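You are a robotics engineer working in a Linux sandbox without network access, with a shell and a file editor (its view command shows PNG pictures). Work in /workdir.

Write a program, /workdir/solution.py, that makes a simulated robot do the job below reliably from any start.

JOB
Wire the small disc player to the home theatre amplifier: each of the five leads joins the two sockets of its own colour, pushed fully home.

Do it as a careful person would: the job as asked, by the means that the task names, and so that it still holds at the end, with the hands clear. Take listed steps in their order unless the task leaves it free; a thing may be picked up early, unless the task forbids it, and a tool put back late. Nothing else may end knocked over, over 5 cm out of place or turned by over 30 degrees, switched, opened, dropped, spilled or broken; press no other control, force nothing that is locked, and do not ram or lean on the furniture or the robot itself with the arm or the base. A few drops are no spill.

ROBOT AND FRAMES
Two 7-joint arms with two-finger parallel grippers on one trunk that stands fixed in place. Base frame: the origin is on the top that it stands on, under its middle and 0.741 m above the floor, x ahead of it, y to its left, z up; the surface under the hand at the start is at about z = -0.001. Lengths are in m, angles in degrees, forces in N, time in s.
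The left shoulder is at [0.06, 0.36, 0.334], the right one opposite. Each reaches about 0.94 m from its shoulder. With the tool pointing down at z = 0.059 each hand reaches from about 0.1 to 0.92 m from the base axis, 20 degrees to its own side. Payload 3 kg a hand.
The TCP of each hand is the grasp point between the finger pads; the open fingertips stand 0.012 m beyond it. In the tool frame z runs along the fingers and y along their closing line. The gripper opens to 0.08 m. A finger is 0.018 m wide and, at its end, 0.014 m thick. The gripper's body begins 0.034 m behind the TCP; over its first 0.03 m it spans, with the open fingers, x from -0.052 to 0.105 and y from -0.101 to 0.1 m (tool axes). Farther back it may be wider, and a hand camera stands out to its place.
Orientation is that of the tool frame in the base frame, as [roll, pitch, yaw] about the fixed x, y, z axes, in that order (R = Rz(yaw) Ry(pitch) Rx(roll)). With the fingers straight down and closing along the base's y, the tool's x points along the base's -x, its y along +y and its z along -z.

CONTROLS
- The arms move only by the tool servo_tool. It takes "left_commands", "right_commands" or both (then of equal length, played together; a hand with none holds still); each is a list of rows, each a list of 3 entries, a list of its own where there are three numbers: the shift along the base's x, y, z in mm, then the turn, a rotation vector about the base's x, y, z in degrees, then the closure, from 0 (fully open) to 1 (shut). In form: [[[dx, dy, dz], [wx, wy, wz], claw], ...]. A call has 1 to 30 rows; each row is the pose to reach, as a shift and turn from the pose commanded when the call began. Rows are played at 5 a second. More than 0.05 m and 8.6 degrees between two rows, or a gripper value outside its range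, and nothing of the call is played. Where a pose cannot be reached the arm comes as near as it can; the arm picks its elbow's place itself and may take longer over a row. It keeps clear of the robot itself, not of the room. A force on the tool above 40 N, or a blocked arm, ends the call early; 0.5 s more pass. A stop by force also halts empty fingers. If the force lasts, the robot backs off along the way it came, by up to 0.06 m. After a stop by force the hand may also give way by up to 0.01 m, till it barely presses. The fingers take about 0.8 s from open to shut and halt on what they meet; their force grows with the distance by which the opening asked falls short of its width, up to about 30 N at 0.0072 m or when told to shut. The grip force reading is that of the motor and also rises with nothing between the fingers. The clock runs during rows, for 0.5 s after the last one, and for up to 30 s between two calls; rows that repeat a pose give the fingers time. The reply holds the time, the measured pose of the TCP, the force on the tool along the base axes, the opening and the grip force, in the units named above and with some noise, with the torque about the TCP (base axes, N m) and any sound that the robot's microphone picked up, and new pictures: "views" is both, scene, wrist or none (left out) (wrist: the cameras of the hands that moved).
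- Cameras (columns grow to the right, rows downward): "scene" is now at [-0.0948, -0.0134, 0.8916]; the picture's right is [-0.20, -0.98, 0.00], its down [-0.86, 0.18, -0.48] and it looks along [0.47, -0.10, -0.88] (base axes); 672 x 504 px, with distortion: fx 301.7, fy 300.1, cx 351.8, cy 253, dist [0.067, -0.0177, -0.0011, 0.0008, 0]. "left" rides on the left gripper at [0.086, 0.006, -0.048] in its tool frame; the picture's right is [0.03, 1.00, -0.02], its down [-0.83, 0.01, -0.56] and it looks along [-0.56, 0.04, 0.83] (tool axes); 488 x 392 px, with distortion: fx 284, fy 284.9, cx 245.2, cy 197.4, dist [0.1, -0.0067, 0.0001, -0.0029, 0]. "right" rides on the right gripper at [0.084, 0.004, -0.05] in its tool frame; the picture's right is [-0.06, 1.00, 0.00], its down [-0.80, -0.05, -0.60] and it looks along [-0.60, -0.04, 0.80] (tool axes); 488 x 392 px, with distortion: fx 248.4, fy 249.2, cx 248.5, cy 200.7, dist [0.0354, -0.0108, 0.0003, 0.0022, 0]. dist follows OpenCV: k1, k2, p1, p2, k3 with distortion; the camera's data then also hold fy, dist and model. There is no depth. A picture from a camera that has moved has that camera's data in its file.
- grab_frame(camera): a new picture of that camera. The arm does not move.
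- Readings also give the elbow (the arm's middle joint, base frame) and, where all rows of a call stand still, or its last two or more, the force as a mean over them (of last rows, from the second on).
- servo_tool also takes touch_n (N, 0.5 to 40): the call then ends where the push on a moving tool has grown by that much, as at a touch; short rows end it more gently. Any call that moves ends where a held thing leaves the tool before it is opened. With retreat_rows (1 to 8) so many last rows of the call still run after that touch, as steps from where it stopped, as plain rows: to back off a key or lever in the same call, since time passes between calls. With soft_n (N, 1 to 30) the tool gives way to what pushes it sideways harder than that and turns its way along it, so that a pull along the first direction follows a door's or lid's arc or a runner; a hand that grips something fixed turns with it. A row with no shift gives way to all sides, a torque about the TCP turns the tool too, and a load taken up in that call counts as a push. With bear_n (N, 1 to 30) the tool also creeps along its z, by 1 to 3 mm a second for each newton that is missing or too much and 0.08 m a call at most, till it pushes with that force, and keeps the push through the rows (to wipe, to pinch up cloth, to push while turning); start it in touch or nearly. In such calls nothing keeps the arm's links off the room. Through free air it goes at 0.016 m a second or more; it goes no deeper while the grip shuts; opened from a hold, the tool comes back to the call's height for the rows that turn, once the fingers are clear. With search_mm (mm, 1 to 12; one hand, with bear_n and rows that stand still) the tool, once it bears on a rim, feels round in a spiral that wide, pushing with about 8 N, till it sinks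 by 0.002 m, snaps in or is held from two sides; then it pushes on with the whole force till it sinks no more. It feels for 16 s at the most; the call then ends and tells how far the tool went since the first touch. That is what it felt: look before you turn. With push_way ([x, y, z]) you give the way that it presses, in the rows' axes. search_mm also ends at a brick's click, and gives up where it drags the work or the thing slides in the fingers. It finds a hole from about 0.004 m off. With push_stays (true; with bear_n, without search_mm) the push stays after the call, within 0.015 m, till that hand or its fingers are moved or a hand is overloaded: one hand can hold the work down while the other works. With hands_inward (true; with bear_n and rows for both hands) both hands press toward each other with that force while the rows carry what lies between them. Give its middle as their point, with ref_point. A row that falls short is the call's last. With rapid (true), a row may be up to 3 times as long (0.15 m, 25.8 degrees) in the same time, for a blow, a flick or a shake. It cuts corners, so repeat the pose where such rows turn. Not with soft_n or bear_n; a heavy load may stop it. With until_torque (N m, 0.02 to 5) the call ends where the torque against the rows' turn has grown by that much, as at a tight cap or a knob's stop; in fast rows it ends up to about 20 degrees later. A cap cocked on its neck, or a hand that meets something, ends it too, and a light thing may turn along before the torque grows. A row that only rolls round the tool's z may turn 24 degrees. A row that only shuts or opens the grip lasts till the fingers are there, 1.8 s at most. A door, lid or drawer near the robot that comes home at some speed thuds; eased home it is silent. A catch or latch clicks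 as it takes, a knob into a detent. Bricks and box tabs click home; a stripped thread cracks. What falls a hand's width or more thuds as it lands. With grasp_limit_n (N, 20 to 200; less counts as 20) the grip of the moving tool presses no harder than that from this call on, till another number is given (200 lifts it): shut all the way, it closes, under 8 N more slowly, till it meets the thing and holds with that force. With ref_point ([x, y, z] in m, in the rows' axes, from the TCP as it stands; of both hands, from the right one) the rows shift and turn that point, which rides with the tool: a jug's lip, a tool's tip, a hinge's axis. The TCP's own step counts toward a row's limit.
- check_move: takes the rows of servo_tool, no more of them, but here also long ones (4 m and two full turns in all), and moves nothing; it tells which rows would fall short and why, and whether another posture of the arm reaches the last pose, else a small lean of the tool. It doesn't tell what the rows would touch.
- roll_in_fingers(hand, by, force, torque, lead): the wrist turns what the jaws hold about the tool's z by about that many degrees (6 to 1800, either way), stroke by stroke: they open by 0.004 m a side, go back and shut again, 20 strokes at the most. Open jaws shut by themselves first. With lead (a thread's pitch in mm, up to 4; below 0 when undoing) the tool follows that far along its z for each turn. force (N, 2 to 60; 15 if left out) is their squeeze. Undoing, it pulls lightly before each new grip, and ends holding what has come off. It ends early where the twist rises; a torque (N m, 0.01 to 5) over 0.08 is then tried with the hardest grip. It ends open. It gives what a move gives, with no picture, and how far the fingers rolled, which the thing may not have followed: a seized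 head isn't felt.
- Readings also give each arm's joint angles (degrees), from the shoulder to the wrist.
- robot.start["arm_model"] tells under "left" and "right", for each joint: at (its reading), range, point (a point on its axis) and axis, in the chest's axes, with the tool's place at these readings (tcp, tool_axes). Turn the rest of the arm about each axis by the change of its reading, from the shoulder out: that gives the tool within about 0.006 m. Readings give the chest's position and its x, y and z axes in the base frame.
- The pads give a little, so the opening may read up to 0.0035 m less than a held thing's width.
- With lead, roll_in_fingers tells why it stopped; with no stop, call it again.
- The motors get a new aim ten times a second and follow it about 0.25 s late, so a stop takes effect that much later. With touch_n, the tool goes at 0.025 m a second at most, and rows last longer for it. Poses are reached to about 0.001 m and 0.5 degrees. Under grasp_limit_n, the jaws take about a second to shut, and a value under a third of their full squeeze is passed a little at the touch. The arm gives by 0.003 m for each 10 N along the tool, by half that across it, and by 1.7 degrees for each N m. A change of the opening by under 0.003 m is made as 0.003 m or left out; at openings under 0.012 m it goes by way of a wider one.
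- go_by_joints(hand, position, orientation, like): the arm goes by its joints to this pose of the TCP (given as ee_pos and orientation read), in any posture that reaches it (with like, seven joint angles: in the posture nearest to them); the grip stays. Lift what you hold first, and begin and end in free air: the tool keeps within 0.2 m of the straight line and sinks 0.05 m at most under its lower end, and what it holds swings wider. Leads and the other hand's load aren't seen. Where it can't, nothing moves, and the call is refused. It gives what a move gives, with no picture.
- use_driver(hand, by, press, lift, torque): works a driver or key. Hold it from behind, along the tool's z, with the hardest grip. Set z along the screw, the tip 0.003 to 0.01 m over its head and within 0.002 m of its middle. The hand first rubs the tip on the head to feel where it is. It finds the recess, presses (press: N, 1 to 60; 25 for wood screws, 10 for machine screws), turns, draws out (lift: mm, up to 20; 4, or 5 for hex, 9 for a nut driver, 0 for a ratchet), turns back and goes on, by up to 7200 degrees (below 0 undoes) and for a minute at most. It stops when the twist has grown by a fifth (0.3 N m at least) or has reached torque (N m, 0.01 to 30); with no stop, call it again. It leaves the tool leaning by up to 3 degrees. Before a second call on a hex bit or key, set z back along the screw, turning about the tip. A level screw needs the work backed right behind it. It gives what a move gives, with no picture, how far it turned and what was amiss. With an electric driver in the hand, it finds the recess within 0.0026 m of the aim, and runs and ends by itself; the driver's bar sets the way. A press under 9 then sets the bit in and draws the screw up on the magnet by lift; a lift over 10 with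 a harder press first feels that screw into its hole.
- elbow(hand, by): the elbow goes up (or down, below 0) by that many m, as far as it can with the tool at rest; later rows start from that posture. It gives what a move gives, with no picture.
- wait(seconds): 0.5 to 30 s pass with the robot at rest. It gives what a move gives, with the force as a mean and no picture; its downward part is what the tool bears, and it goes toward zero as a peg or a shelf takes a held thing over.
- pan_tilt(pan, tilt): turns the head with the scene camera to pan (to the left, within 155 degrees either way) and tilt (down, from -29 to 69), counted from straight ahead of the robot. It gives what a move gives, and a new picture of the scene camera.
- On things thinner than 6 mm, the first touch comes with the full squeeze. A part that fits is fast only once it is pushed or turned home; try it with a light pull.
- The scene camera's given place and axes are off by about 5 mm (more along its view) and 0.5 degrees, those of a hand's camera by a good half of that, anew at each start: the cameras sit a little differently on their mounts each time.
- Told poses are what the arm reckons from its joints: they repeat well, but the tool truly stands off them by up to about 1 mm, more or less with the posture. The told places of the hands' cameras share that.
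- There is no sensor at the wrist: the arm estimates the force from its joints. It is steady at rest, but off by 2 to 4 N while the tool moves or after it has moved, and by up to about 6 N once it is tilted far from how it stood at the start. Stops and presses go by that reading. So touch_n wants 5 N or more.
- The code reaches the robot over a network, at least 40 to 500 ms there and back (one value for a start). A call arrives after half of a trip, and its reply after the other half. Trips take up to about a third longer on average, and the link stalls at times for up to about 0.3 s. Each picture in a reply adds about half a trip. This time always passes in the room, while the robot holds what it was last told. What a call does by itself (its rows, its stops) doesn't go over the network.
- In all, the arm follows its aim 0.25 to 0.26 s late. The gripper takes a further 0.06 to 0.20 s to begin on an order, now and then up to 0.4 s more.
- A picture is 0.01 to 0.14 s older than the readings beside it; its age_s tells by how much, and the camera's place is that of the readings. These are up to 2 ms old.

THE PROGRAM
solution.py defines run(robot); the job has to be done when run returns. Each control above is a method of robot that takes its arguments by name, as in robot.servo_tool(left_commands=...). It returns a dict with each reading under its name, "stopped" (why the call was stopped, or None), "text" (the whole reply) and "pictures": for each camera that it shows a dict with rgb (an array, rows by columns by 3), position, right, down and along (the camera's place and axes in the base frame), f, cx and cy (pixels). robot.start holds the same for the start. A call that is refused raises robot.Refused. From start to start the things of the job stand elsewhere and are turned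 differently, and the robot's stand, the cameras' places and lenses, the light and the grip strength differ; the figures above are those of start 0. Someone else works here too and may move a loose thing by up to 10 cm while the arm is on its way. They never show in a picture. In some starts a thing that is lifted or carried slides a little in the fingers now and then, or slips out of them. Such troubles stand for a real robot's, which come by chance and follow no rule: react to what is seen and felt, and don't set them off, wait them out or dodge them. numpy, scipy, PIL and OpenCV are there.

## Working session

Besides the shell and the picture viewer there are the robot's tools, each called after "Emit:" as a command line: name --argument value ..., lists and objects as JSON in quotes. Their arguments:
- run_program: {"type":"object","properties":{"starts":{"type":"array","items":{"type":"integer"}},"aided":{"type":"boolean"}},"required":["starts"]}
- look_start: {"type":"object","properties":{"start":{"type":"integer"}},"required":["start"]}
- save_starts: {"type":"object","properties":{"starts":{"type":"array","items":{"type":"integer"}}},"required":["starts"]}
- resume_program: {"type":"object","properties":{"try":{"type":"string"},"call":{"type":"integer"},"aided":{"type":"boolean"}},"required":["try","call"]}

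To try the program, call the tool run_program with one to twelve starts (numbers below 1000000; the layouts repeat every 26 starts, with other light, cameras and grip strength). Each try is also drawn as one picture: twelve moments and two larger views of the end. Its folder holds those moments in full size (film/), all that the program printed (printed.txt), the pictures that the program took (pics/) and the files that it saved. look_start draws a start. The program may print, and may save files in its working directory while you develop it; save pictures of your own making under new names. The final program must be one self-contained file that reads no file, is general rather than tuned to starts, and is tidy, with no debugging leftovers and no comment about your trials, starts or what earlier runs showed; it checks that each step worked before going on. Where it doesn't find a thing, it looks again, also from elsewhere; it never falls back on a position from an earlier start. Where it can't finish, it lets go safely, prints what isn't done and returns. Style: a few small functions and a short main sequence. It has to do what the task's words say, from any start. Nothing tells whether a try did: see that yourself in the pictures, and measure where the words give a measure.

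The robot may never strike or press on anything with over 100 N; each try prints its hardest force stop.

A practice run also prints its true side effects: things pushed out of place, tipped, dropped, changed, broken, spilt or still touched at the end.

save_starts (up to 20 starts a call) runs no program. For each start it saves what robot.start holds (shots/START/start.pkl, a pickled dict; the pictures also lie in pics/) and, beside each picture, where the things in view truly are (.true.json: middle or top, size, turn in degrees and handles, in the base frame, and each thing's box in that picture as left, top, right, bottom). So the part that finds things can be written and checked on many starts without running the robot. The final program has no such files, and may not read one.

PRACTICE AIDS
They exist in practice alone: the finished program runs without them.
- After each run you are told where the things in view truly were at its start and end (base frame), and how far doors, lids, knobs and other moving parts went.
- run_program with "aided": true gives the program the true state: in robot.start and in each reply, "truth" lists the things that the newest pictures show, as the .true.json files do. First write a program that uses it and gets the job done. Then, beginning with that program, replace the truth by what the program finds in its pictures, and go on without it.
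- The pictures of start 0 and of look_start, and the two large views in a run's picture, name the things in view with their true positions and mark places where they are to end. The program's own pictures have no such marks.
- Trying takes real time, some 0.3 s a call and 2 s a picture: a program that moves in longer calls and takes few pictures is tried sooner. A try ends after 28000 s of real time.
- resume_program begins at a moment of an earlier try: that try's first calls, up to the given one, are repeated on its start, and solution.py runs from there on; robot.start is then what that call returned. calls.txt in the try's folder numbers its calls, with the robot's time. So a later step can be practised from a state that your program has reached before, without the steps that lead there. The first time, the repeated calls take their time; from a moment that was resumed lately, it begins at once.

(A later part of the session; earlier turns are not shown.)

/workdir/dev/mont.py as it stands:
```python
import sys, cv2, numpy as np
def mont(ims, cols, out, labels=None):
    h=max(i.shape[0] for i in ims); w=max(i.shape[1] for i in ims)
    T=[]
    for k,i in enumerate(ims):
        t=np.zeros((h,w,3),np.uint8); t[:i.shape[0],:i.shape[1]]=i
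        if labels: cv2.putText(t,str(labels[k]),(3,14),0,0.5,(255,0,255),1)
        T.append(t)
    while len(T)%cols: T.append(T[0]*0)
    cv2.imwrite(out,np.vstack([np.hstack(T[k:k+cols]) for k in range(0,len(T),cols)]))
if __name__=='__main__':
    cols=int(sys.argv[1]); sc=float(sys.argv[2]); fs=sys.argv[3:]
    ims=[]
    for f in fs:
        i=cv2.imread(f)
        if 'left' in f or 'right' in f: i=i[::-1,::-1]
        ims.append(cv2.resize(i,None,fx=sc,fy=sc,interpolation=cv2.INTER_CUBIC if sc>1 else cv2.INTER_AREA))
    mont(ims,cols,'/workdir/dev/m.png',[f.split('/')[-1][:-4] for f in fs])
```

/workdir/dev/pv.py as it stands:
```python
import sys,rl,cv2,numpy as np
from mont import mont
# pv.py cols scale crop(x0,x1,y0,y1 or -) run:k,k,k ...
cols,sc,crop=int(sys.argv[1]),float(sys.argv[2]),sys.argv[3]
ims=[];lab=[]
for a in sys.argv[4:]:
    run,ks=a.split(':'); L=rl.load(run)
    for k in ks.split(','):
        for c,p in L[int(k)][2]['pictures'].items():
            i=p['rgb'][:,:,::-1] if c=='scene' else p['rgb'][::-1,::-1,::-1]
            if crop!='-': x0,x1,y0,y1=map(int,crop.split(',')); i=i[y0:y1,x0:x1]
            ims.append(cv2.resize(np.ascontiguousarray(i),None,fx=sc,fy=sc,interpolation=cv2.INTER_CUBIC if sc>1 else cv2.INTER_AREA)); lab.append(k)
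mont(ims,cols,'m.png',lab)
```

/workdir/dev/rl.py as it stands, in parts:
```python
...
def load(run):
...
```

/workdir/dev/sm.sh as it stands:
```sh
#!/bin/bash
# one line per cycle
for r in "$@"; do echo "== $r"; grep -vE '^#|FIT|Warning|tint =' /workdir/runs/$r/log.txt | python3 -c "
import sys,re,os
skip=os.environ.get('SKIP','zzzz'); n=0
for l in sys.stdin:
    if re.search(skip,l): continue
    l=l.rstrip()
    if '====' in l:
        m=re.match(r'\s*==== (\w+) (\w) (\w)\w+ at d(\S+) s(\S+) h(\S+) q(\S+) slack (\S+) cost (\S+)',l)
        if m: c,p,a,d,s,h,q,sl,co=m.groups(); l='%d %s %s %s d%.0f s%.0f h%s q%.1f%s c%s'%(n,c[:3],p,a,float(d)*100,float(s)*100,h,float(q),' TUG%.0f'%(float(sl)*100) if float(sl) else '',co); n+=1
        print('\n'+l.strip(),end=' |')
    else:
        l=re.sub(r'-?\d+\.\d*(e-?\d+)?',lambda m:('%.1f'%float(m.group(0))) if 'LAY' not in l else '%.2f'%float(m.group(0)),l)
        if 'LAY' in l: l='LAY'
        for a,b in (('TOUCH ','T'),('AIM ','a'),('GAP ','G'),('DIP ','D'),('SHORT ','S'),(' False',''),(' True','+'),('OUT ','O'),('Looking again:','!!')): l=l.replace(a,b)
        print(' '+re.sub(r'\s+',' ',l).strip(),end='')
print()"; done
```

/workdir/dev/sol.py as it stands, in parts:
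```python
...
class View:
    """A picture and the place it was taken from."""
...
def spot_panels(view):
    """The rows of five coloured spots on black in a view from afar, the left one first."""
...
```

View /workdir/dev/m.png

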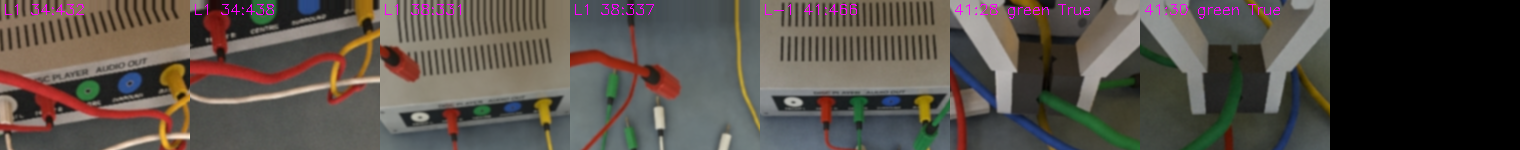

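Emit:
run_program --starts '[45,104,86,67,39,94,51,56]'

```text
start 45: the program ran to its end; ended at 1254 s after 815 calls; force stops 0; side effects: none; picture: runs/034_start45/film.png
truly, at the start (base frame, m): green signal lead middle [0.181, 0.182, -0.001]; green signal plug middle [0.27, 0.216, 0.002], turned 74.0 degrees; green signal plug middle [0.339, 0.142, 0.002], turned 80.0 degrees; white signal lead middle [0.221, 0.021, 0.0]; white signal plug middle [0.328, 0.075, 0.002], turned 86.0 degrees; white signal plug middle [0.359, -0.051, 0.002], turned 61.0 degrees; yellow signal lead middle [0.265, 0.031, -0.001]; yellow signal plug middle [0.397, 0.099, 0.002], turned 127.0 degrees; yellow signal plug middle [0.368, 0.027, 0.002], turned 129.0 degrees; red signal lead middle [0.209, -0.14, 0.0]; red signal plug middle [0.343, -0.109, 0.002], turned 90.0 degrees; red signal plug middle [0.332, -0.154, 0.002], turned 100.0 degrees; blue signal lead middle [0.211, -0.181, -0.001]; blue signal plug middle [0.338, -0.208, 0.002], turned 67.0 degrees; blue signal plug middle [0.321, -0.255, 0.002], turned 69.0 degrees; home theatre amplifier middle [0.509, -0.153, 0.043], turned -91.0 degrees
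truly, at the end (base frame, m): green signal lead middle [0.356, -0.006, 0.023]; green signal plug middle [0.421, -0.186, 0.036], turned -93.0 degrees; green signal plug middle [0.454, 0.162, 0.036], turned -91.0 degrees; white signal lead middle [0.356, 0.068, 0.015]; white signal plug middle [0.456, 0.237, 0.036], turned 89.0 degrees; white signal plug middle [0.423, -0.112, 0.036], turned 87.0 degrees; yellow signal lead middle [0.325, -0.022, 0.011]; yellow signal plug middle [0.452, 0.088, 0.036], turned 89.0 degrees; yellow signal plug middle [0.422, -0.149, 0.036], turned 88.0 degrees; red signal lead middle [0.359, 0.068, 0.018]; red signal plug middle [0.455, 0.199, 0.036], turned -91.0 degrees; red signal plug middle [0.425, -0.075, 0.036], turned -92.0 degrees; blue signal lead middle [0.351, -0.044, 0.02]; blue signal plug middle [0.453, 0.125, 0.035], turned 88.0 degrees; blue signal plug middle [0.42, -0.223, 0.036], turned 87.0 degrees; home theatre amplifier middle [0.521, -0.152, 0.043], turned -92.0 degrees
All ten plugs are home.

start 104: the program ran to its end; ended at 1757 s after 979 calls; force stops 0; side effects: none; picture: runs/034_start104/film.png
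truly, at the start (base frame, m): green signal lead middle [0.305, 0.131, 0.002]; green signal plug middle [0.406, 0.216, 0.004], turned 117.0 degrees; green signal plug middle [0.432, 0.165, 0.004], turned 115.0 degrees; white signal lead middle [0.247, 0.046, 0.002]; white signal plug middle [0.364, 0.101, 0.004], turned 101.0 degrees; white signal plug middle [0.378, 0.057, 0.005], turned 107.0 degrees; yellow signal lead middle [0.289, 0.02, 0.002]; yellow signal plug middle [0.429, 0.016, 0.004], turned 76.0 degrees; yellow signal plug middle [0.398, -0.038, 0.004], turned 81.0 degrees; red signal lead middle [0.298, -0.092, 0.001]; red signal plug middle [0.434, -0.105, 0.004], turned 72.0 degrees; red signal plug middle [0.399, -0.177, 0.004], turned 74.0 degrees; blue signal lead middle [0.294, -0.355, 0.001]; blue signal plug middle [0.367, -0.275, 0.004], turned 95.0 degrees; blue signal plug middle [0.434, -0.303, 0.004], turned 120.0 degrees; small disc player middle [0.585, 0.094, 0.032], turned -92.0 degrees
truly, at the end (base frame, m): green signal lead middle [0.38, -0.092, 0.024]; green signal plug middle [0.464, 0.057, 0.038], turned 101.0 degrees; green signal plug middle [0.478, -0.227, 0.038], turned 87.0 degrees; white signal lead middle [0.379, -0.049, 0.023]; white signal plug middle [0.45, 0.131, 0.038], turned 102.0 degrees; white signal plug middle [0.481, -0.152, 0.039], turned -99.0 degrees; yellow signal lead middle [0.36, -0.092, 0.014]; yellow signal plug middle [0.479, -0.017, 0.038], turned 101.0 degrees; yellow signal plug middle [0.479, -0.189, 0.038], turned 87.0 degrees; red signal lead middle [0.353, -0.023, 0.019]; red signal plug middle [0.457, 0.094, 0.038], turned 101.0 degrees; red signal plug middle [0.483, -0.114, 0.038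], turned 87.0 degrees; blue signal lead middle [0.369, -0.13, 0.018]; blue signal plug middle [0.472, 0.02, 0.038], turned 101.0 degrees; blue signal plug middle [0.476, -0.265, 0.038], turned 87.0 degrees; home theatre amplifier middle [0.58, -0.194, 0.046], turned -92.0 degrees
All ten plugs are home.

start 86: the program ran to its end; ended at 1029 s after 664 calls; force stops 0; side effects: none; picture: runs/034_start86/film.png
truly, at the start (base frame, m): green signal lead middle [0.275, 0.373, -0.001]; green signal plug middle [0.397, 0.278, 0.003], turned 41.0 degrees; green signal plug middle [0.333, 0.297, 0.003], turned 70.0 degrees; white signal lead middle [0.248, 0.171, -0.001]; white signal plug middle [0.378, 0.141, 0.003], turned 64.0 degrees; white signal plug middle [0.353, 0.088, 0.003], turned 64.0 degrees; yellow signal lead middle [0.255, 0.021, -0.001]; yellow signal plug middle [0.386, 0.056, 0.003], turned 106.0 degrees; yellow signal plug middle [0.383, -0.009, 0.003], turned 80.0 degrees; red signal lead middle [0.219, -0.156, -0.001]; red signal plug middle [0.323, -0.114, 0.003], turned 105.0 degrees; red signal plug middle [0.368, -0.168, 0.003], turned 80.0 degrees; blue signal lead middle [0.283, -0.209, -0.001]; blue signal plug middle [0.412, -0.211, 0.003], turned 74.0 degrees; blue signal plug middle [0.407, -0.245, 0.003], turned 60.0 degrees; small disc player middle [0.524, 0.194, 0.032], turned -89.0 degrees
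truly, at the end (base frame, m): green signal lead middle [0.359, 0.009, 0.023]; green signal plug middle [0.44, 0.191, 0.039], turned 91.0 degrees; green signal plug middle [0.441, -0.171, 0.039], turned 90.0 degrees; white signal lead middle [0.36, 0.089, 0.02]; white signal plug middle [0.44, 0.271, 0.039], turned 91.0 degrees; white signal plug middle [0.44, -0.092, 0.039], turned 90.0 degrees; yellow signal lead middle [0.328, -0.012, 0.013]; yellow signal plug middle [0.44, 0.111, 0.039], turned 91.0 degrees; yellow signal plug middle [0.441, -0.132, 0.039], turned 90.0 degrees; red signal lead middle [0.334, 0.091, 0.015]; red signal plug middle [0.44, 0.231, 0.039], turned 91.0 degrees; red signal plug middle [0.44, -0.052, 0.039], turned 90.0 degrees; blue signal lead middle [0.359, -0.029, 0.024]; blue signal plug middle [0.44, 0.152, 0.039], turned 89.0 degrees; blue signal plug middle [0.441, -0.211, 0.039], turned 90.0 degrees; home theatre amplifier middle [0.547, -0.131, 0.047], turned -90.0 degrees
All ten plugs are home.

start 67: the program ran to its end; ended at 1943 s after 1193 calls; force stops 1, the hardest at 40 N; side effects: none; picture: runs/034_start67/film.png
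truly, at the start (base frame, m): green signal lead middle [0.274, -0.015, -0.004]; green signal plug middle [0.362, 0.086, -0.001], turned 126.0 degrees; green signal plug middle [0.395, 0.037, -0.001], turned 126.0 degrees; white signal lead middle [0.284, -0.097, -0.003]; white signal plug middle [0.396, -0.031, -0.001], turned 111.0 degrees; white signal plug middle [0.42, -0.084, -0.001], turned 105.0 degrees; yellow signal lead middle [0.293, -0.148, -0.005]; yellow signal plug middle [0.428, -0.131, -0.001], turned 93.0 degrees; yellow signal plug middle [0.416, -0.188, -0.001], turned 85.0 degrees; red signal lead middle [0.354, -0.292, -0.005]; red signal plug middle [0.457, -0.233, -0.001], turned 90.0 degrees; red signal plug middle [0.499, -0.312, -0.001], turned 69.0 degrees; blue signal lead middle [0.422, -0.525, -0.005]; blue signal plug middle [0.467, -0.426, -0.001], turned 129.0 degrees; blue signal plug middle [0.545, -0.435, -0.001], turned 119.0 degrees; small disc player middle [0.57, -0.007, 0.028], turned -77.0 degrees
truly, at the end (base frame, m): green signal lead middle [0.431, -0.21, 0.028]; green signal plug middle [0.467, -0.031, 0.035], turned -77.0 degrees; green signal plug middle [0.541, -0.352, 0.035], turned 102.0 degrees; white signal lead middle [0.397, -0.131, 0.012]; white signal plug middle [0.449, 0.047, 0.035], turned 104.0 degrees; white signal plug middle [0.523, -0.274, 0.035], turned 103.0 degrees; yellow signal lead middle [0.394, -0.237, 0.008]; yellow signal plug middle [0.485, -0.108, 0.035], turned 103.0 degrees; yellow signal plug middle [0.532, -0.313, 0.035], turned 103.0 degrees; red signal lead middle [0.467, -0.16, 0.031]; red signal plug middle [0.514, -0.235, 0.035], turned 102.0 degrees; red signal plug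 middle [0.458, 0.008, 0.035], turned 103.0 degrees; blue signal lead middle [0.422, -0.252, 0.014]; blue signal plug middle [0.476, -0.069, 0.035], turned 104.0 degrees; blue signal plug middle [0.55, -0.391, 0.035], turned 103.0 degrees; home theatre amplifier middle [0.635, -0.289, 0.043], turned -77.0 degrees
All ten plugs are home.

start 39: the program ran to its end; ended at 2469 s after 1379 calls; force stops 1, the hardest at 40 N; side effects: none; picture: runs/034_start39/film.png
truly, at the start (base frame, m): green signal lead middle [0.214, 0.159, -0.004]; green signal plug middle [0.302, 0.26, -0.001], turned 139.0 degrees; green signal plug middle [0.333, 0.191, -0.001], turned 154.0 degrees; white signal lead middle [0.266, 0.097, -0.004]; white signal plug middle [0.374, 0.158, -0.001], turned 106.0 degrees; white signal plug middle [0.409, 0.084, -0.001], turned 85.0 degrees; yellow signal lead middle [0.3, -0.046, -0.004]; yellow signal plug middle [0.384, 0.001, 0.0], turned 83.0 degrees; yellow signal plug middle [0.425, 0.025, -0.001], turned 140.0 degrees; red signal lead middle [0.337, -0.146, -0.003]; red signal plug middle [0.461, -0.066, -0.001], turned 114.0 degrees; red signal plug middle [0.458, -0.152, -0.001], turned 113.0 degrees; blue signal lead middle [0.322, -0.229, -0.003]; blue signal plug middle [0.456, -0.216, -0.001], turned 133.0 degrees; blue signal plug middle [0.418, -0.223, 0.0], turned 119.0 degrees; home theatre amplifier middle [0.597, -0.12, 0.042], turned -79.0 degrees
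truly, at the end (base frame, m): green signal lead middle [0.256, 0.16, 0.01]; green signal plug middle [0.43, 0.201, 0.034], turned 98.0 degrees; green signal plug middle [0.243, -0.001, -0.001], turned 39.0 degrees; white signal lead middle [0.329, 0.146, 0.011]; white signal plug middle [0.42, 0.277, 0.034], turned 98.0 degrees; white signal plug middle [0.452, 0.01, 0.034], turned 61.0 degrees; yellow signal lead middle [0.336, 0.065, 0.009]; yellow signal plug middle [0.441, 0.124, 0.034], turned -82.0 degrees; yellow signal plug middle [0.433, -0.024, 0.034], turned -119.0 degrees; red signal lead middle [0.369, 0.099, 0.033]; red signal plug middle [0.425, 0.239, 0.034], turned 97.0 degrees; red signal plug middle [0.471, 0.044, 0.034], turned -119.0 degrees; blue signal lead middle [0.335, -0.064, 0.017]; blue signal plug middle [0.395, -0.091, 0.034], turned -120.0 degrees; blue signal plug middle [0.288, -0.05, -0.001], turned -120.0 degrees; home theatre amplifier middle [0.523, -0.074, 0.042], turned -119.0 degrees

start 94: the program ran to its end; ended at 1723 s after 1135 calls; force stops 0; side effects: none; picture: runs/034_start94/film.png
truly, at the start (base frame, m): green signal lead middle [0.22, 0.195, -0.005]; green signal plug middle [0.353, 0.183, -0.002], turned 53.0 degrees; green signal plug middle [0.322, 0.122, -0.002], turned 97.0 degrees; white signal lead middle [0.239, 0.022, -0.005]; white signal plug middle [0.368, 0.094, -0.002], turned 115.0 degrees; white signal plug middle [0.362, -0.013, -0.002], turned 95.0 degrees; yellow signal lead middle [0.265, -0.123, -0.005]; yellow signal plug middle [0.392, -0.131, -0.002], turned 104.0 degrees; yellow signal plug middle [0.388, -0.154, -0.002], turned 91.0 degrees; red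 signal lead middle [0.326, -0.195, -0.005]; red signal plug middle [0.458, -0.165, -0.002], turned 83.0 degrees; red signal plug middle [0.451, -0.223, -0.002], turned 82.0 degrees; blue signal lead middle [0.298, -0.313, -0.005]; blue signal plug middle [0.427, -0.282, -0.002], turned 102.0 degrees; blue signal plug middle [0.421, -0.38, -0.002], turned 71.0 degrees; small disc player middle [0.529, 0.113, 0.026], turned -95.0 degrees
truly, at the end (base frame, m): green signal lead middle [0.419, -0.081, 0.016]; green signal plug middle [0.478, 0.1, 0.033], turned 100.0 degrees; green signal plug middle [0.535, -0.235, 0.033], turned 99.0 degrees; white signal lead middle [0.406, -0.007, 0.012]; white signal plug middle [0.465, 0.174, 0.033], turned 101.0 degrees; white signal plug middle [0.522, -0.161, 0.033], turned 99.0 degrees; yellow signal lead middle [0.417, -0.132, 0.012]; yellow signal plug middle [0.49, 0.025, 0.033], turned 100.0 degrees; yellow signal plug middle [0.528, -0.198, 0.032], turned 100.0 degrees; red signal lead middle [0.407, -0.027, 0.015]; red signal plug middle [0.471, 0.137, 0.033], turned 99.0 degrees; red signal plug middle [0.516, -0.124, 0.033], turned 100.0 degrees; blue signal lead middle [0.425, -0.12, 0.015]; blue signal plug middle [0.485, 0.063, 0.033], turned 101.0 degrees; blue signal plug middle [0.542, -0.273, 0.033], turned 99.0 degrees; home theatre amplifier middle [0.628, -0.181, 0.04], turned -80.0 degrees
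All ten plugs are home.

start 51: the program ran to its end; ended at 974 s after 645 calls; force stops 0; side effects: none; picture: runs/034_start51/film.png
truly, at the start (base frame, m): green signal lead middle [0.266, 0.255, -0.006]; green signal plug middle [0.398, 0.26, -0.003], turned 79.0 degrees; green signal plug middle [0.388, 0.202, -0.003], turned 79.0 degrees; white signal lead middle [0.214, 0.15, -0.006]; white signal plug middle [0.348, 0.178, -0.003], turned 89.0 degrees; white signal plug middle [0.334, 0.108, -0.003], turned 58.0 degrees; yellow signal lead middle [0.302, 0.031, -0.006]; yellow signal plug middle [0.436, 0.055, -0.003], turned 79.0 degrees; yellow signal plug middle [0.425, -0.002, -0.003], turned 79.0 degrees; red signal lead middle [0.284, -0.166, -0.006]; red signal plug middle [0.339, -0.056, -0.003], turned 144.0 degrees; red signal plug middle [0.39, -0.071, -0.003], turned 139.0 degrees; blue signal lead middle [0.214, -0.214, -0.005]; blue signal plug middle [0.351, -0.187, -0.003], turned 68.0 degrees; blue signal plug middle [0.33, -0.262, -0.003], turned 100.0 degrees; small disc player middle [0.582, 0.098, 0.026], turned -99.0 degrees
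truly, at the end (base frame, m): green signal lead middle [0.368, -0.026, 0.014]; green signal plug middle [0.492, 0.113, 0.032], turned 81.0 degrees; green signal plug middle [0.436, -0.2, 0.032], turned 80.0 degrees; white signal lead middle [0.383, 0.048, 0.013]; white signal plug middle [0.505, 0.19, 0.032], turned 81.0 degrees; white signal plug middle [0.449, -0.123, 0.033], turned 80.0 degrees; yellow signal lead middle [0.344, -0.049, 0.007]; yellow signal plug middle [0.479, 0.036, 0.032], turned 81.0 degrees; yellow signal plug middle [0.442, -0.162, 0.032], turned 80.0 degrees; red signal lead middle [0.366, 0.05, 0.008]; red signal plug middle [0.498, 0.152, 0.032], turned 81.0 degrees; red signal plug middle [0.455, -0.085, 0.032], turned 80.0 degrees; blue signal lead middle [0.362, -0.067, 0.013]; blue signal plug middle [0.486, 0.075, 0.033], turned 81.0 degrees; blue signal plug middle [0.429, -0.239, 0.032], turned 80.0 degrees; home theatre amplifier middle [0.545, -0.179, 0.04], turned -100.0 degrees
All ten plugs are home.

start 56: the program ran to its end; ended at 3491 s after 2345 calls; force stops 0; side effects: none; picture: runs/034_start56/film.png
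truly, at the start (base frame, m): green signal lead middle [0.152, -0.04, 0.0]; green signal plug middle [0.185, 0.088, 0.003], turned 153.0 degrees; green signal plug middle [0.237, 0.062, 0.003], turned 153.0 degrees; white signal lead middle [0.196, -0.06, 0.002]; white signal plug middle [0.316, -0.015, 0.003], turned 75.0 degrees; white signal plug middle [0.329, -0.082, 0.003], turned 104.0 degrees; yellow signal lead middle [0.321, -0.282, 0.001]; yellow signal plug middle [0.347, -0.166, 0.003], turned 139.0 degrees; yellow signal plug middle [0.449, -0.201, 0.003], turned 123.0 degrees; red signal lead middle [0.354, -0.251, 0.0]; red signal plug middle [0.427, -0.133, 0.003], turned 130.0 degrees; red signal plug middle [0.482, -0.208, 0.003], turned 125.0 degrees; blue signal lead middle [0.43, -0.382, 0.0]; blue signal plug middle [0.507, -0.271, 0.003], turned 129.0 degrees; blue signal plug middle [0.544, -0.322, 0.003], turned 142.0 degrees; small disc player middle [0.464, 0.101, 0.031], turned -55.0 degrees
truly, at the end (base frame, m): green signal lead middle [0.25, -0.043, 0.021]; green signal plug middle [0.281, 0.087, 0.037], turned 117.0 degrees; green signal plug middle [0.417, -0.101, 0.038], turned 70.0 degrees; white signal lead middle [0.347, -0.096, 0.026]; white signal plug middle [0.268, -0.048, 0.003], turned -170.0 degrees; white signal plug middle [0.443, -0.03, 0.038], turned 71.0 degrees; yellow signal lead middle [0.288, -0.082, 0.012]; yellow signal plug middle [0.315, 0.019, 0.038], turned 116.0 degrees; yellow signal plug middle [0.431, -0.066, 0.038], turned 70.0 degrees; red signal lead middle [0.302, 0.001, 0.026]; red signal plug middle [0.264, 0.12, 0.037], turned 118.0 degrees; red signal plug middle [0.456, 0.005, 0.038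], turned 71.0 degrees; blue signal lead middle [0.251, -0.051, 0.031]; blue signal plug middle [0.298, 0.053, 0.038], turned 117.0 degrees; blue signal plug middle [0.404, -0.137, 0.038], turned 70.0 degrees; small disc player middle [0.371, 0.133, 0.031], turned -63.0 degrees
  return fnb._ureduce(a,
```

```bash
cd /workdir/dev; cat > sc.sh <<'E'
#!/bin/bash
# compact summary
./sm.sh "$@" | sed -E 's/ q[0-9.]+//g; s/ LADEN 0//g; s/ [aOS]-?[0-9.]+\+?//g; s/ T-?[01]\.[0-9]//; s/ G(9|10)\.[0-9]//; s/ G[12]\.[0-9]//; s/ D-?[0-3]\.[0-9]//g; s/ BOOT s? ?[0-9.]+/ B/g; s/ \| ?/ /; s/the (red|green|blue|white|yellow) //; s/is not where it was seen/notseen/; s/lead is not alone in the fingers/notalone/; s/the (left|right) hand did not get where it was sent/notsent/; s/something lies beside lead/beside/; s/the fingers took another cable than one/another/; s/ONone/O?/g' | paste -sd';' | sed 's/== 0/\n== 0/g'
E
chmod +x sc.sh; ./sc.sh 034_start39 034_start56; for r in 39 67; do grep -E '40 N|above' ../runs/034_start$r/log.txt | cut -c1-220; done
```

```text
== 034_start39;;0 yel A r d4 s3 h40 TUG8 c3.0 LAY;1 yel P r d8 s5 h21 c0.5 ;2 yel A l d18 s-13 h-112 c0.7 ;3 whi P r d7 s17 h4 c0.6 ;4 whi A l d6 s8 h-31 TUG4 c2.8 LAY;5 whi A l d20 s4 h-88 c0.7 ;6 red P r d3 s-7 h15 TUG9 c3.2HALF LAY;7 red A l d5 s-16 h-48 TUG12 c3.9 LAY;8 red A l d20 s-26 h-86 c0.7 ;9 red P r d22 s3 h54 c0.7 ;10 blu P l d14 s-18 h-107 TUG6 c3.2HALF T3.6 G3.1 LAY;11 blu A l d22 s-14 h-108 c0.7 ;12 blu P l d13 s-17 h-112 TUG4 c2.3 LAY TAUT;13 blu P l d12 s-17 h-51 c0.6 O? D26.5 LAY !! plug sits askew in the fingers.;14 blu P r d17 s4 h29 c5.6 T2.8 D-7.5 LAY !! plug sits askew in the fingers.;15 blu P l d18 s-3 h-53 c5.7 T7.4 !! beside.;16 blu P l d22 s2 h161 TUG14 c5.4 !! cable notseen.;17 blu P l d18 s-2 h-55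 c10.7 D-9.0 LAY !! plug sits askew in the fingers.;18 gre A r d12 s18 h56 c0.6HALF !! plug notseen.;19 gre A r d12 s18 h56 TUG12 c3.9HALF T-2.9 LAY;20 gre P r d21 s15 h71 TUG4 c3.6 T-3.0 LAY;21 gre P r d25 s18 h80 c0.6 T-2.9;22 gre A l d16 s-8 h-35 c0.7 LAY TAUT !! a row of sockets does not show where it should.;23 gre A l d15 s-9 h-37 TUG4 c3.0 LAY;24 gre A l d18 s-13 h-64 c0.7 LAY !! a row of sockets does not show where it should.;25 gre A l d21 s-14 h-78 c0.7 LAY !! a row of sockets does not show where it should.;26 gre A l d16 s-15 h-50 c0.7 LAY !! a row of sockets does not show where it should.;27 gre A l d20 s-10 h-59 c0.7 LAY TAUT !! a row of sockets does not show where it should.;28 gre A l d20 s-11 h-57 TUG4 c5.5 LAY;29 gre A l d20 s-7 h-64 c0.7 LAY TAUT !! notsent.;30 gre A l d20 s-8 h-64 c5.7 LAY TAUT !! a row of sockets does not show where it should.;31 gre A l d21 s-8 h-60 TUG4 c7.1 LAY;32 gre A l d20 s-6 h-64 c0.7 LAY TAUT !! a row of sockets does not show where it should.;33 gre A l d21 s-6 h-58 TUG4 c8.2 LAY;34 blu P l d15 s-0 h-92 c10.7 T3.1 !! beside.;35 blu P l d15 s-0 h-92 c10.7 T3.3 !! beside.;36 blu P l d15 s-0 h-92 TUG4 c12.6 T7.2 !! beside.;37 blu P r d16 s5 h140 TUG10 c13.2 T4.1 G3.1 LAY;38 blu P r d20 s-6 h143 c0.6 !! notsent.;39 blu P r d20 s-6 h143 c5.6 O? !! notsent.;40 gre A l d26 s-10 h-79 c0.7 LAY TAUT !! a row of sockets does not show where it should.;41 gre A l d26 s-11 h-78 c5.7 LAY TAUT !! a row of sockets does not show where it should.;42 gre A l d27 s-11 h-79 TUG4 c9.6 LAY;43 gre A l d26 s-7 h-64 c5.7 LAY TAUT !! a row of sockets does not show where it should.;44 gre A l d26 s-8 h-66 TUG4 c10.7 LAY Leads that are not done: green, blue.;
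== 034_start56;;0 yel P r d16 s2 h14 c1.0 ;1 yel A l d9 s-7 h-27 TUG4 c2.9 LAY;2 yel A r d18 s-21 h-82 c0.7 ;3 whi A r d12 s10 h-21 c0.8 ;4 whi P r d8 s16 h33 c0.6 LAY !! plug does not find its socket.;5 whi P r d12 s17 h58 c0.7 LAY !! plug does not find its socket.;6 whi P r d11 s20 h52 c0.6 LAY !! plug does not find its socket.;7 whi P r d10 s14 h43 c0.7 LAY !! plug does not find its socket.;8 whi P r d14 s20 h63 c0.7 LAY !! plug does not find its socket.;9 whi P r d16 s17 h76 c0.8 LAY !! plug does not find its socket.;10 red P r d7 s-0 h4 c0.6 ;11 blu P r d9 s-16 h4 c0.5HALF LAY;12 blu A r d10 s-22 h7 c0.4 ;13 blu P r d14 s-11 h36 c0.7 ;14 gre A r d12 s27 h29 c0.5HALF LAY;15 gre P r d14 s32 h62 c0.5 ;16 gre A r d9 s-1 h-39 c0.7 D8.0;17 red A r d5 s-11 h-48 TUG9 c3.9 T3.2 G0.0 !! notalone.;18 red A l d3 s-12 h-54 TUG13 c3.9 LAY;19 red A l d23 s8 h-177 TUG24 c6.8 LAY;20 red A l d8 s-3 h-71 TUG4 c4.7 T3.2 LAY;21 red A l d24 s10 h-109 c0.9 ;22 whi P r d15 s16 h63 c5.8 LAY !! plug does not find its socket.;23 whi P r d17 s23 h79 c0.7 LAY !! plug does not find its socket.;24 whi P r d12 s23 h39 c0.6 LAY !! plug does not find its socket.;25 whi P r d18 s20 h79 c0.8 O? !! plug is not in its socket.;26 whi P l d2 s4 h15 TUG23 c10.5 LAY TAUT;27 whi P l d2 s4 h8 TUG15 c10.3 T3.7 LAY;28 whi P r d9 s10 h53 c5.6 T3.6 !! beside.;29 whi P r d9 s10 h55 c10.6 T3.2 !! beside.;30 whi P l d9 s10 h56 TUG11 c11.1 T3.9 G0.0 !! notalone.;31 whi P l d9 s10 h55 TUG15 c12.0 G0.0 !! notalone.;32 whi P l d23 s6 h80 TUG24 c13.6 LAY;33 whi P r d12 s10 h85 c5.6 T3.3 !! beside.;34 whi P r d12 s10 h85 c10.6 T3.2 !! beside.;35 whi P l d12 s10 h83 TUG18 c14.2 LAY TAUT;36 whi P r d13 s8 h86 c5.7 T3.7 !! beside.;37 whi P r d14 s8 h85 c10.7 T3.6 !! beside.;38 whi P r d14 s8 h83 c15.7 T3.6 !! beside.;39 whi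 P l d25 s2 h98 TUG28 c17.9 LAY;40 whi P r d-5 s1 h-60 TUG12 c21.1 !! notsent.;==== inspect O? !! a row of sockets does not show where it should.;==== inspect O? !! a row of sockets does not show where it should.;==== inspect O? !! a row of sockets does not show where it should.;==== inspect O? !! a row of sockets does not show where it should. Leads that are not done: white.
#1006 insert/reach servo l t1674.7 p[0.3845, -0.1524, 0.1052] o[179.8, 13.8, 171.8] F[0.9, 0.8, 0.2] g0.0105  stopped in row 9 (left hand): the force on the tool passed its limit at 40 N (the readings are from after the 
#668 pick_up/press servo r t1035.9 p[0.4592, -0.4313, 0.0063] o[179.9, 14.0, -139.6] F[-0.7, -1.0, 0.3] g0.0181  stopped in row 18 (right hand): the force on the tool passed its limit at 40 N (the readings are from after
```

```bash
cd /workdir/dev && ./sm.sh 034_start56 | sed -E 's/ q[0-9.]+//g' | sed -n '3p;6,8p;13p' | cut -c1-330; awk '/====/{n++} n==5' ../runs/034_start56/log.txt | sed -n '12,45p' | cut -c1-150
```

```text
0 yel P r d16 s2 h14 c1.0 | O1.3 T-0.2 G9.9 D1.0 S5.5 S5.5 S6.2 O1.2
3 whi A r d12 s10 h-21 c0.8 | O2.5 T0.0 G9.9 D-0.5 S7.7 S7.7 S7.9 O0.3
4 whi P r d8 s16 h33 c0.6 | O2.3 T0.1 G10.0 D0.0 S14.2 S14.2 S14.2 D0.0 S13.4 S13.4 S13.4 D0.0 S11.3 S10.1 S10.1 D-1.0 S11.2 S11.0 S11.0 D0.0 S10.6 S10.6 S10.6 D-1.0 S13.7 S13.7 S13.7 D-1.0 S12.6 S12.6 S12.6 D-1.5 S12.7 S12.7 S12.7 LAY !! the white plug does not find its socket.
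5 whi P r d12 s17 h58 c0.7 | O2.5 T0.1 G9.9 D-1.0 S12.9 S12.9 S12.9 D-1.5 S13.5 S13.5 S13.5 D-2.0 S14.7 S14.7 S14.7 D-1.5 S13.0 S13.0 S13.0 D-1.0 S12.4 S12.4 S12.4 D-1.5 S11.4 S11.4 S11.4 D-1.0 S10.4 S10.4 S10.4 D-2.0 S10.3 S10.2 S10.2 LAY !! the white plug does not find its socket.
10 red P r d7 s-0 h4 c0.6 | O2.3 T0.1 G9.9 D0.5 S3.6 S3.6 S3.8 O0.8
#188 pick_up servo r t280.9 p[0.3202, -0.0175, 0.0122] o[179.9, 14.1, -110.6] F[-1.6, -0.7, 0.3] g0.01  
   GAP 10.0
#189 pick_up/reach servo r t282.3 p[0.3204, -0.0179, 0.0383] o[-180.0, 14.1, -111.2] F[-1.3, -1.4, -1.3] g0.01  
#190 insert/reach servo r t284.4 p[0.3205, -0.0181, 0.1134] o[-179.7, 14.1, -111.1] F[-0.2, -1.0, 0.2] g0.01  
#191 insert/reach servo r t286.2 p[0.3909, -0.0908, 0.1088] o[179.9, 14.0, -144.5] F[-0.9, 0.9, -0.2] g0.01  
#192 insert/look servo r t287.1 p[0.3905, -0.0906, 0.1087] o[179.9, 13.9, -144.4] F[-0.7, 0.8, -0.1] g0.01  
#193 grab_frame right
   FIT [0.4141 0.019  0.0379] 35.93 0.03797 [1.2  0.93 1.   0.49 0.22] 0.024 True
#194 insert/seat_in_fingers/look servo r t288.3 p[0.3905, -0.0906, 0.1088] o[179.9, 13.9, -144.4] F[-0.6, 0.8, -0.1] g0.01  
#195 grab_frame right
   DIP 0.0 q102
#196 insert/reach servo r t290.0 p[0.4206, -0.0696, 0.0459] o[179.8, 13.9, -144.4] F[-1.3, -0.7, -0.1] g0.01  
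#197 insert/reach servo r t290.9 p[0.4237, -0.0682, 0.0471] o[-179.7, 14.2, -143.8] F[-1.8, -0.5, 0.1] g0.01  
#198 insert/reach servo r t291.7 p[0.4275, -0.0651, 0.0471] o[179.8, 13.9, -143.9] F[-1.4, -0.4, 0.0] g0.01  
#199 insert/reach servo r t292.6 p[0.4298, -0.0627, 0.046] o[179.9, 14.0, -144.4] F[-1.4, -1.1, -0.7] g0.01  
#200 insert/press servo r t294.7 p[0.4331, -0.0613, 0.0462] o[179.8, 14.0, -144.4] F[-0.8, -1.0, 0.4] g0.0099  stopped in row 8 (right hand): the forc
   SHORT 14.243847912189834 False
   SHORT 14.243847912189834 False
   SHORT 14.243847912189834 False
#201 insert/reach servo r t296.3 p[0.4204, -0.0707, 0.0478] o[-179.8, 14.0, -143.9] F[0.6, -0.2, -0.3] g0.0099  
#202 insert/reach servo r t297.8 p[0.3907, -0.0919, 0.1075] o[-179.8, 13.9, -143.9] F[-0.2, 0.0, -0.5] g0.0099  
#203 insert/look servo r t298.6 p[0.3908, -0.0918, 0.1075] o[-179.7, 14.0, -143.9] F[-0.5, 0.2, -0.2] g0.0099  
#204 grab_frame right
   FIT [0.414  0.0188 0.0379] 35.84 0.03797 [1.27 0.99 1.08 0.53 0.23] 0.024 True
#205 insert/seat_in_fingers/look servo r t299.9 p[0.3908, -0.0917, 0.1076] o[-179.7, 14.0, -143.9] F[-0.5, 0.3, -0.3] g0.0099  
#206 grab_frame right
   DIP 0.0 q103
#207 insert/reach servo r t301.6 p[0.4198, -0.0697, 0.0487] o[179.9, 13.7, -144.4] F[-0.9, -1.5, 0.1] g0.0099  
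#208 insert/reach servo r t302.5 p[0.4244, -0.0689, 0.0485] o[179.9, 14.2, -144.2] F[-1.1, -1.0, -0.3] g0.0099  
#209 insert/reach servo r t303.4 p[0.4268, -0.0643, 0.0483] o[-180.0, 14.2, -144.1] F[-2.1, -1.1, 0.6] g0.0099  
#210 insert/reach servo r t304.2 p[0.4294, -0.0638, 0.0485] o[-179.7, 13.9, -144.0] F[-1.8, -0.5, 1.0] g0.0099  
#211 insert/press servo r t306.7 p[0.4338, -0.0614, 0.0482] o[-179.7, 13.9, -144.0] F[-0.9, 0.2, 0.2] g0.0099  stopped in row 9 (right hand): the forc
   SHORT 13.395084529878105 False
   SHORT 13.395084529878105 False
```

```bash
cd /workdir/dev && python3 -c "
import pickle
L=pickle.load(open('../runs/034_start56/log.pkl','rb'))
N=[x[3] for x in L if x[0]=='note']
for i in (0,1,4): print([(p['colours'],p['middle'].round(3)) for p in N[i]['panels']])
"; grep -E 'grab|FIT' ../runs/034_start56/log.txt | head -10; python3 pv.py 3 1 - 034_start56:8,11,193
```

```text
[(('red', 'green', 'blue', 'yellow', 'white'), array([0.411, 0.019, 0.039])), (('red', 'white', 'yellow', 'green', 'blue'), array([ 0.552, -0.202,  0.041]))]
[(('red', 'green', 'blue', 'yellow', 'white'), array([0.415, 0.019, 0.038])), (('red', 'white', 'yellow', 'green', 'blue'), array([ 0.551, -0.202,  0.042]))]
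[(('red', 'green', 'blue', 'yellow', 'white'), array([0.414, 0.019, 0.039])), (('red', 'white', 'yellow', 'green', 'blue'), array([ 0.552, -0.202,  0.04 ]))]
#6 grab_frame right
#9 grab_frame right
   FIT [0.4099 0.0182 0.038 ] 34.55 0.03797 [1.25 1.   1.08 1.39 0.21] 0.055 True
#12 grab_frame right
#15 grab_frame right
   FIT [ 0.5514 -0.2019  0.0386] 34.75 0.03785 [1.1  1.37 1.35 0.9  0.95] 0.055 True
#19 grab_frame left
   FIT [0.4112 0.0192 0.0386] 34.42 0.03797 [1.1  0.94 0.96 1.32 0.12] 0.012 True
#21 grab_frame right
   FIT [ 0.5515 -0.2022  0.0409] 34.64 0.03785 [0.4  1.   0.97 0.58 0.67] 0.012 True
```

```bash
cd /workdir/dev && python3 pv.py 3 0.9 - 034_start56:6,9,19; cat > t25.py <<'E'
import sys,rl,numpy as np
import sol; from sol import *
np.set_printoptions(precision=3,suppress=True)
L=rl.load(sys.argv[1]); print(spot_panels(View(L[0][2]['pictures']['scene'])))
E
python3 t25.py 034_start56
```

```text
[Panel(middle=array([ 0.434, -0.015,  0.036]), heading=np.float64(32.25), pitch=0.038, colours=(), filled=set(), home=set()), Panel(middle=array([ 0.56 , -0.203,  0.036]), heading=np.float64(33.75), pitch=0.038, colours=(), filled=set(), home=set())]
```

View /workdir/dev/m.png

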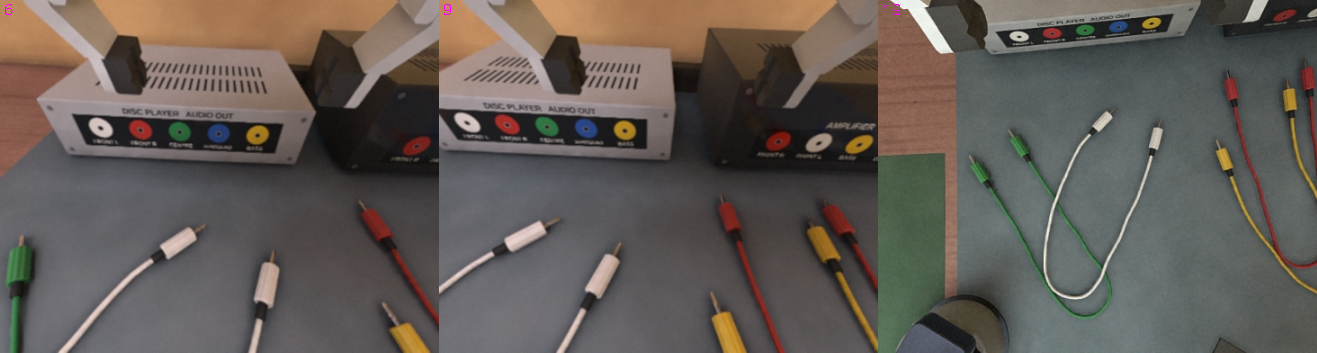

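```bash
cd /workdir/dev && python3 pl.py 1.5 034_start39@6,7,10,11,12,13,14,18,19,22,23,24
```

```text
(no output)
```

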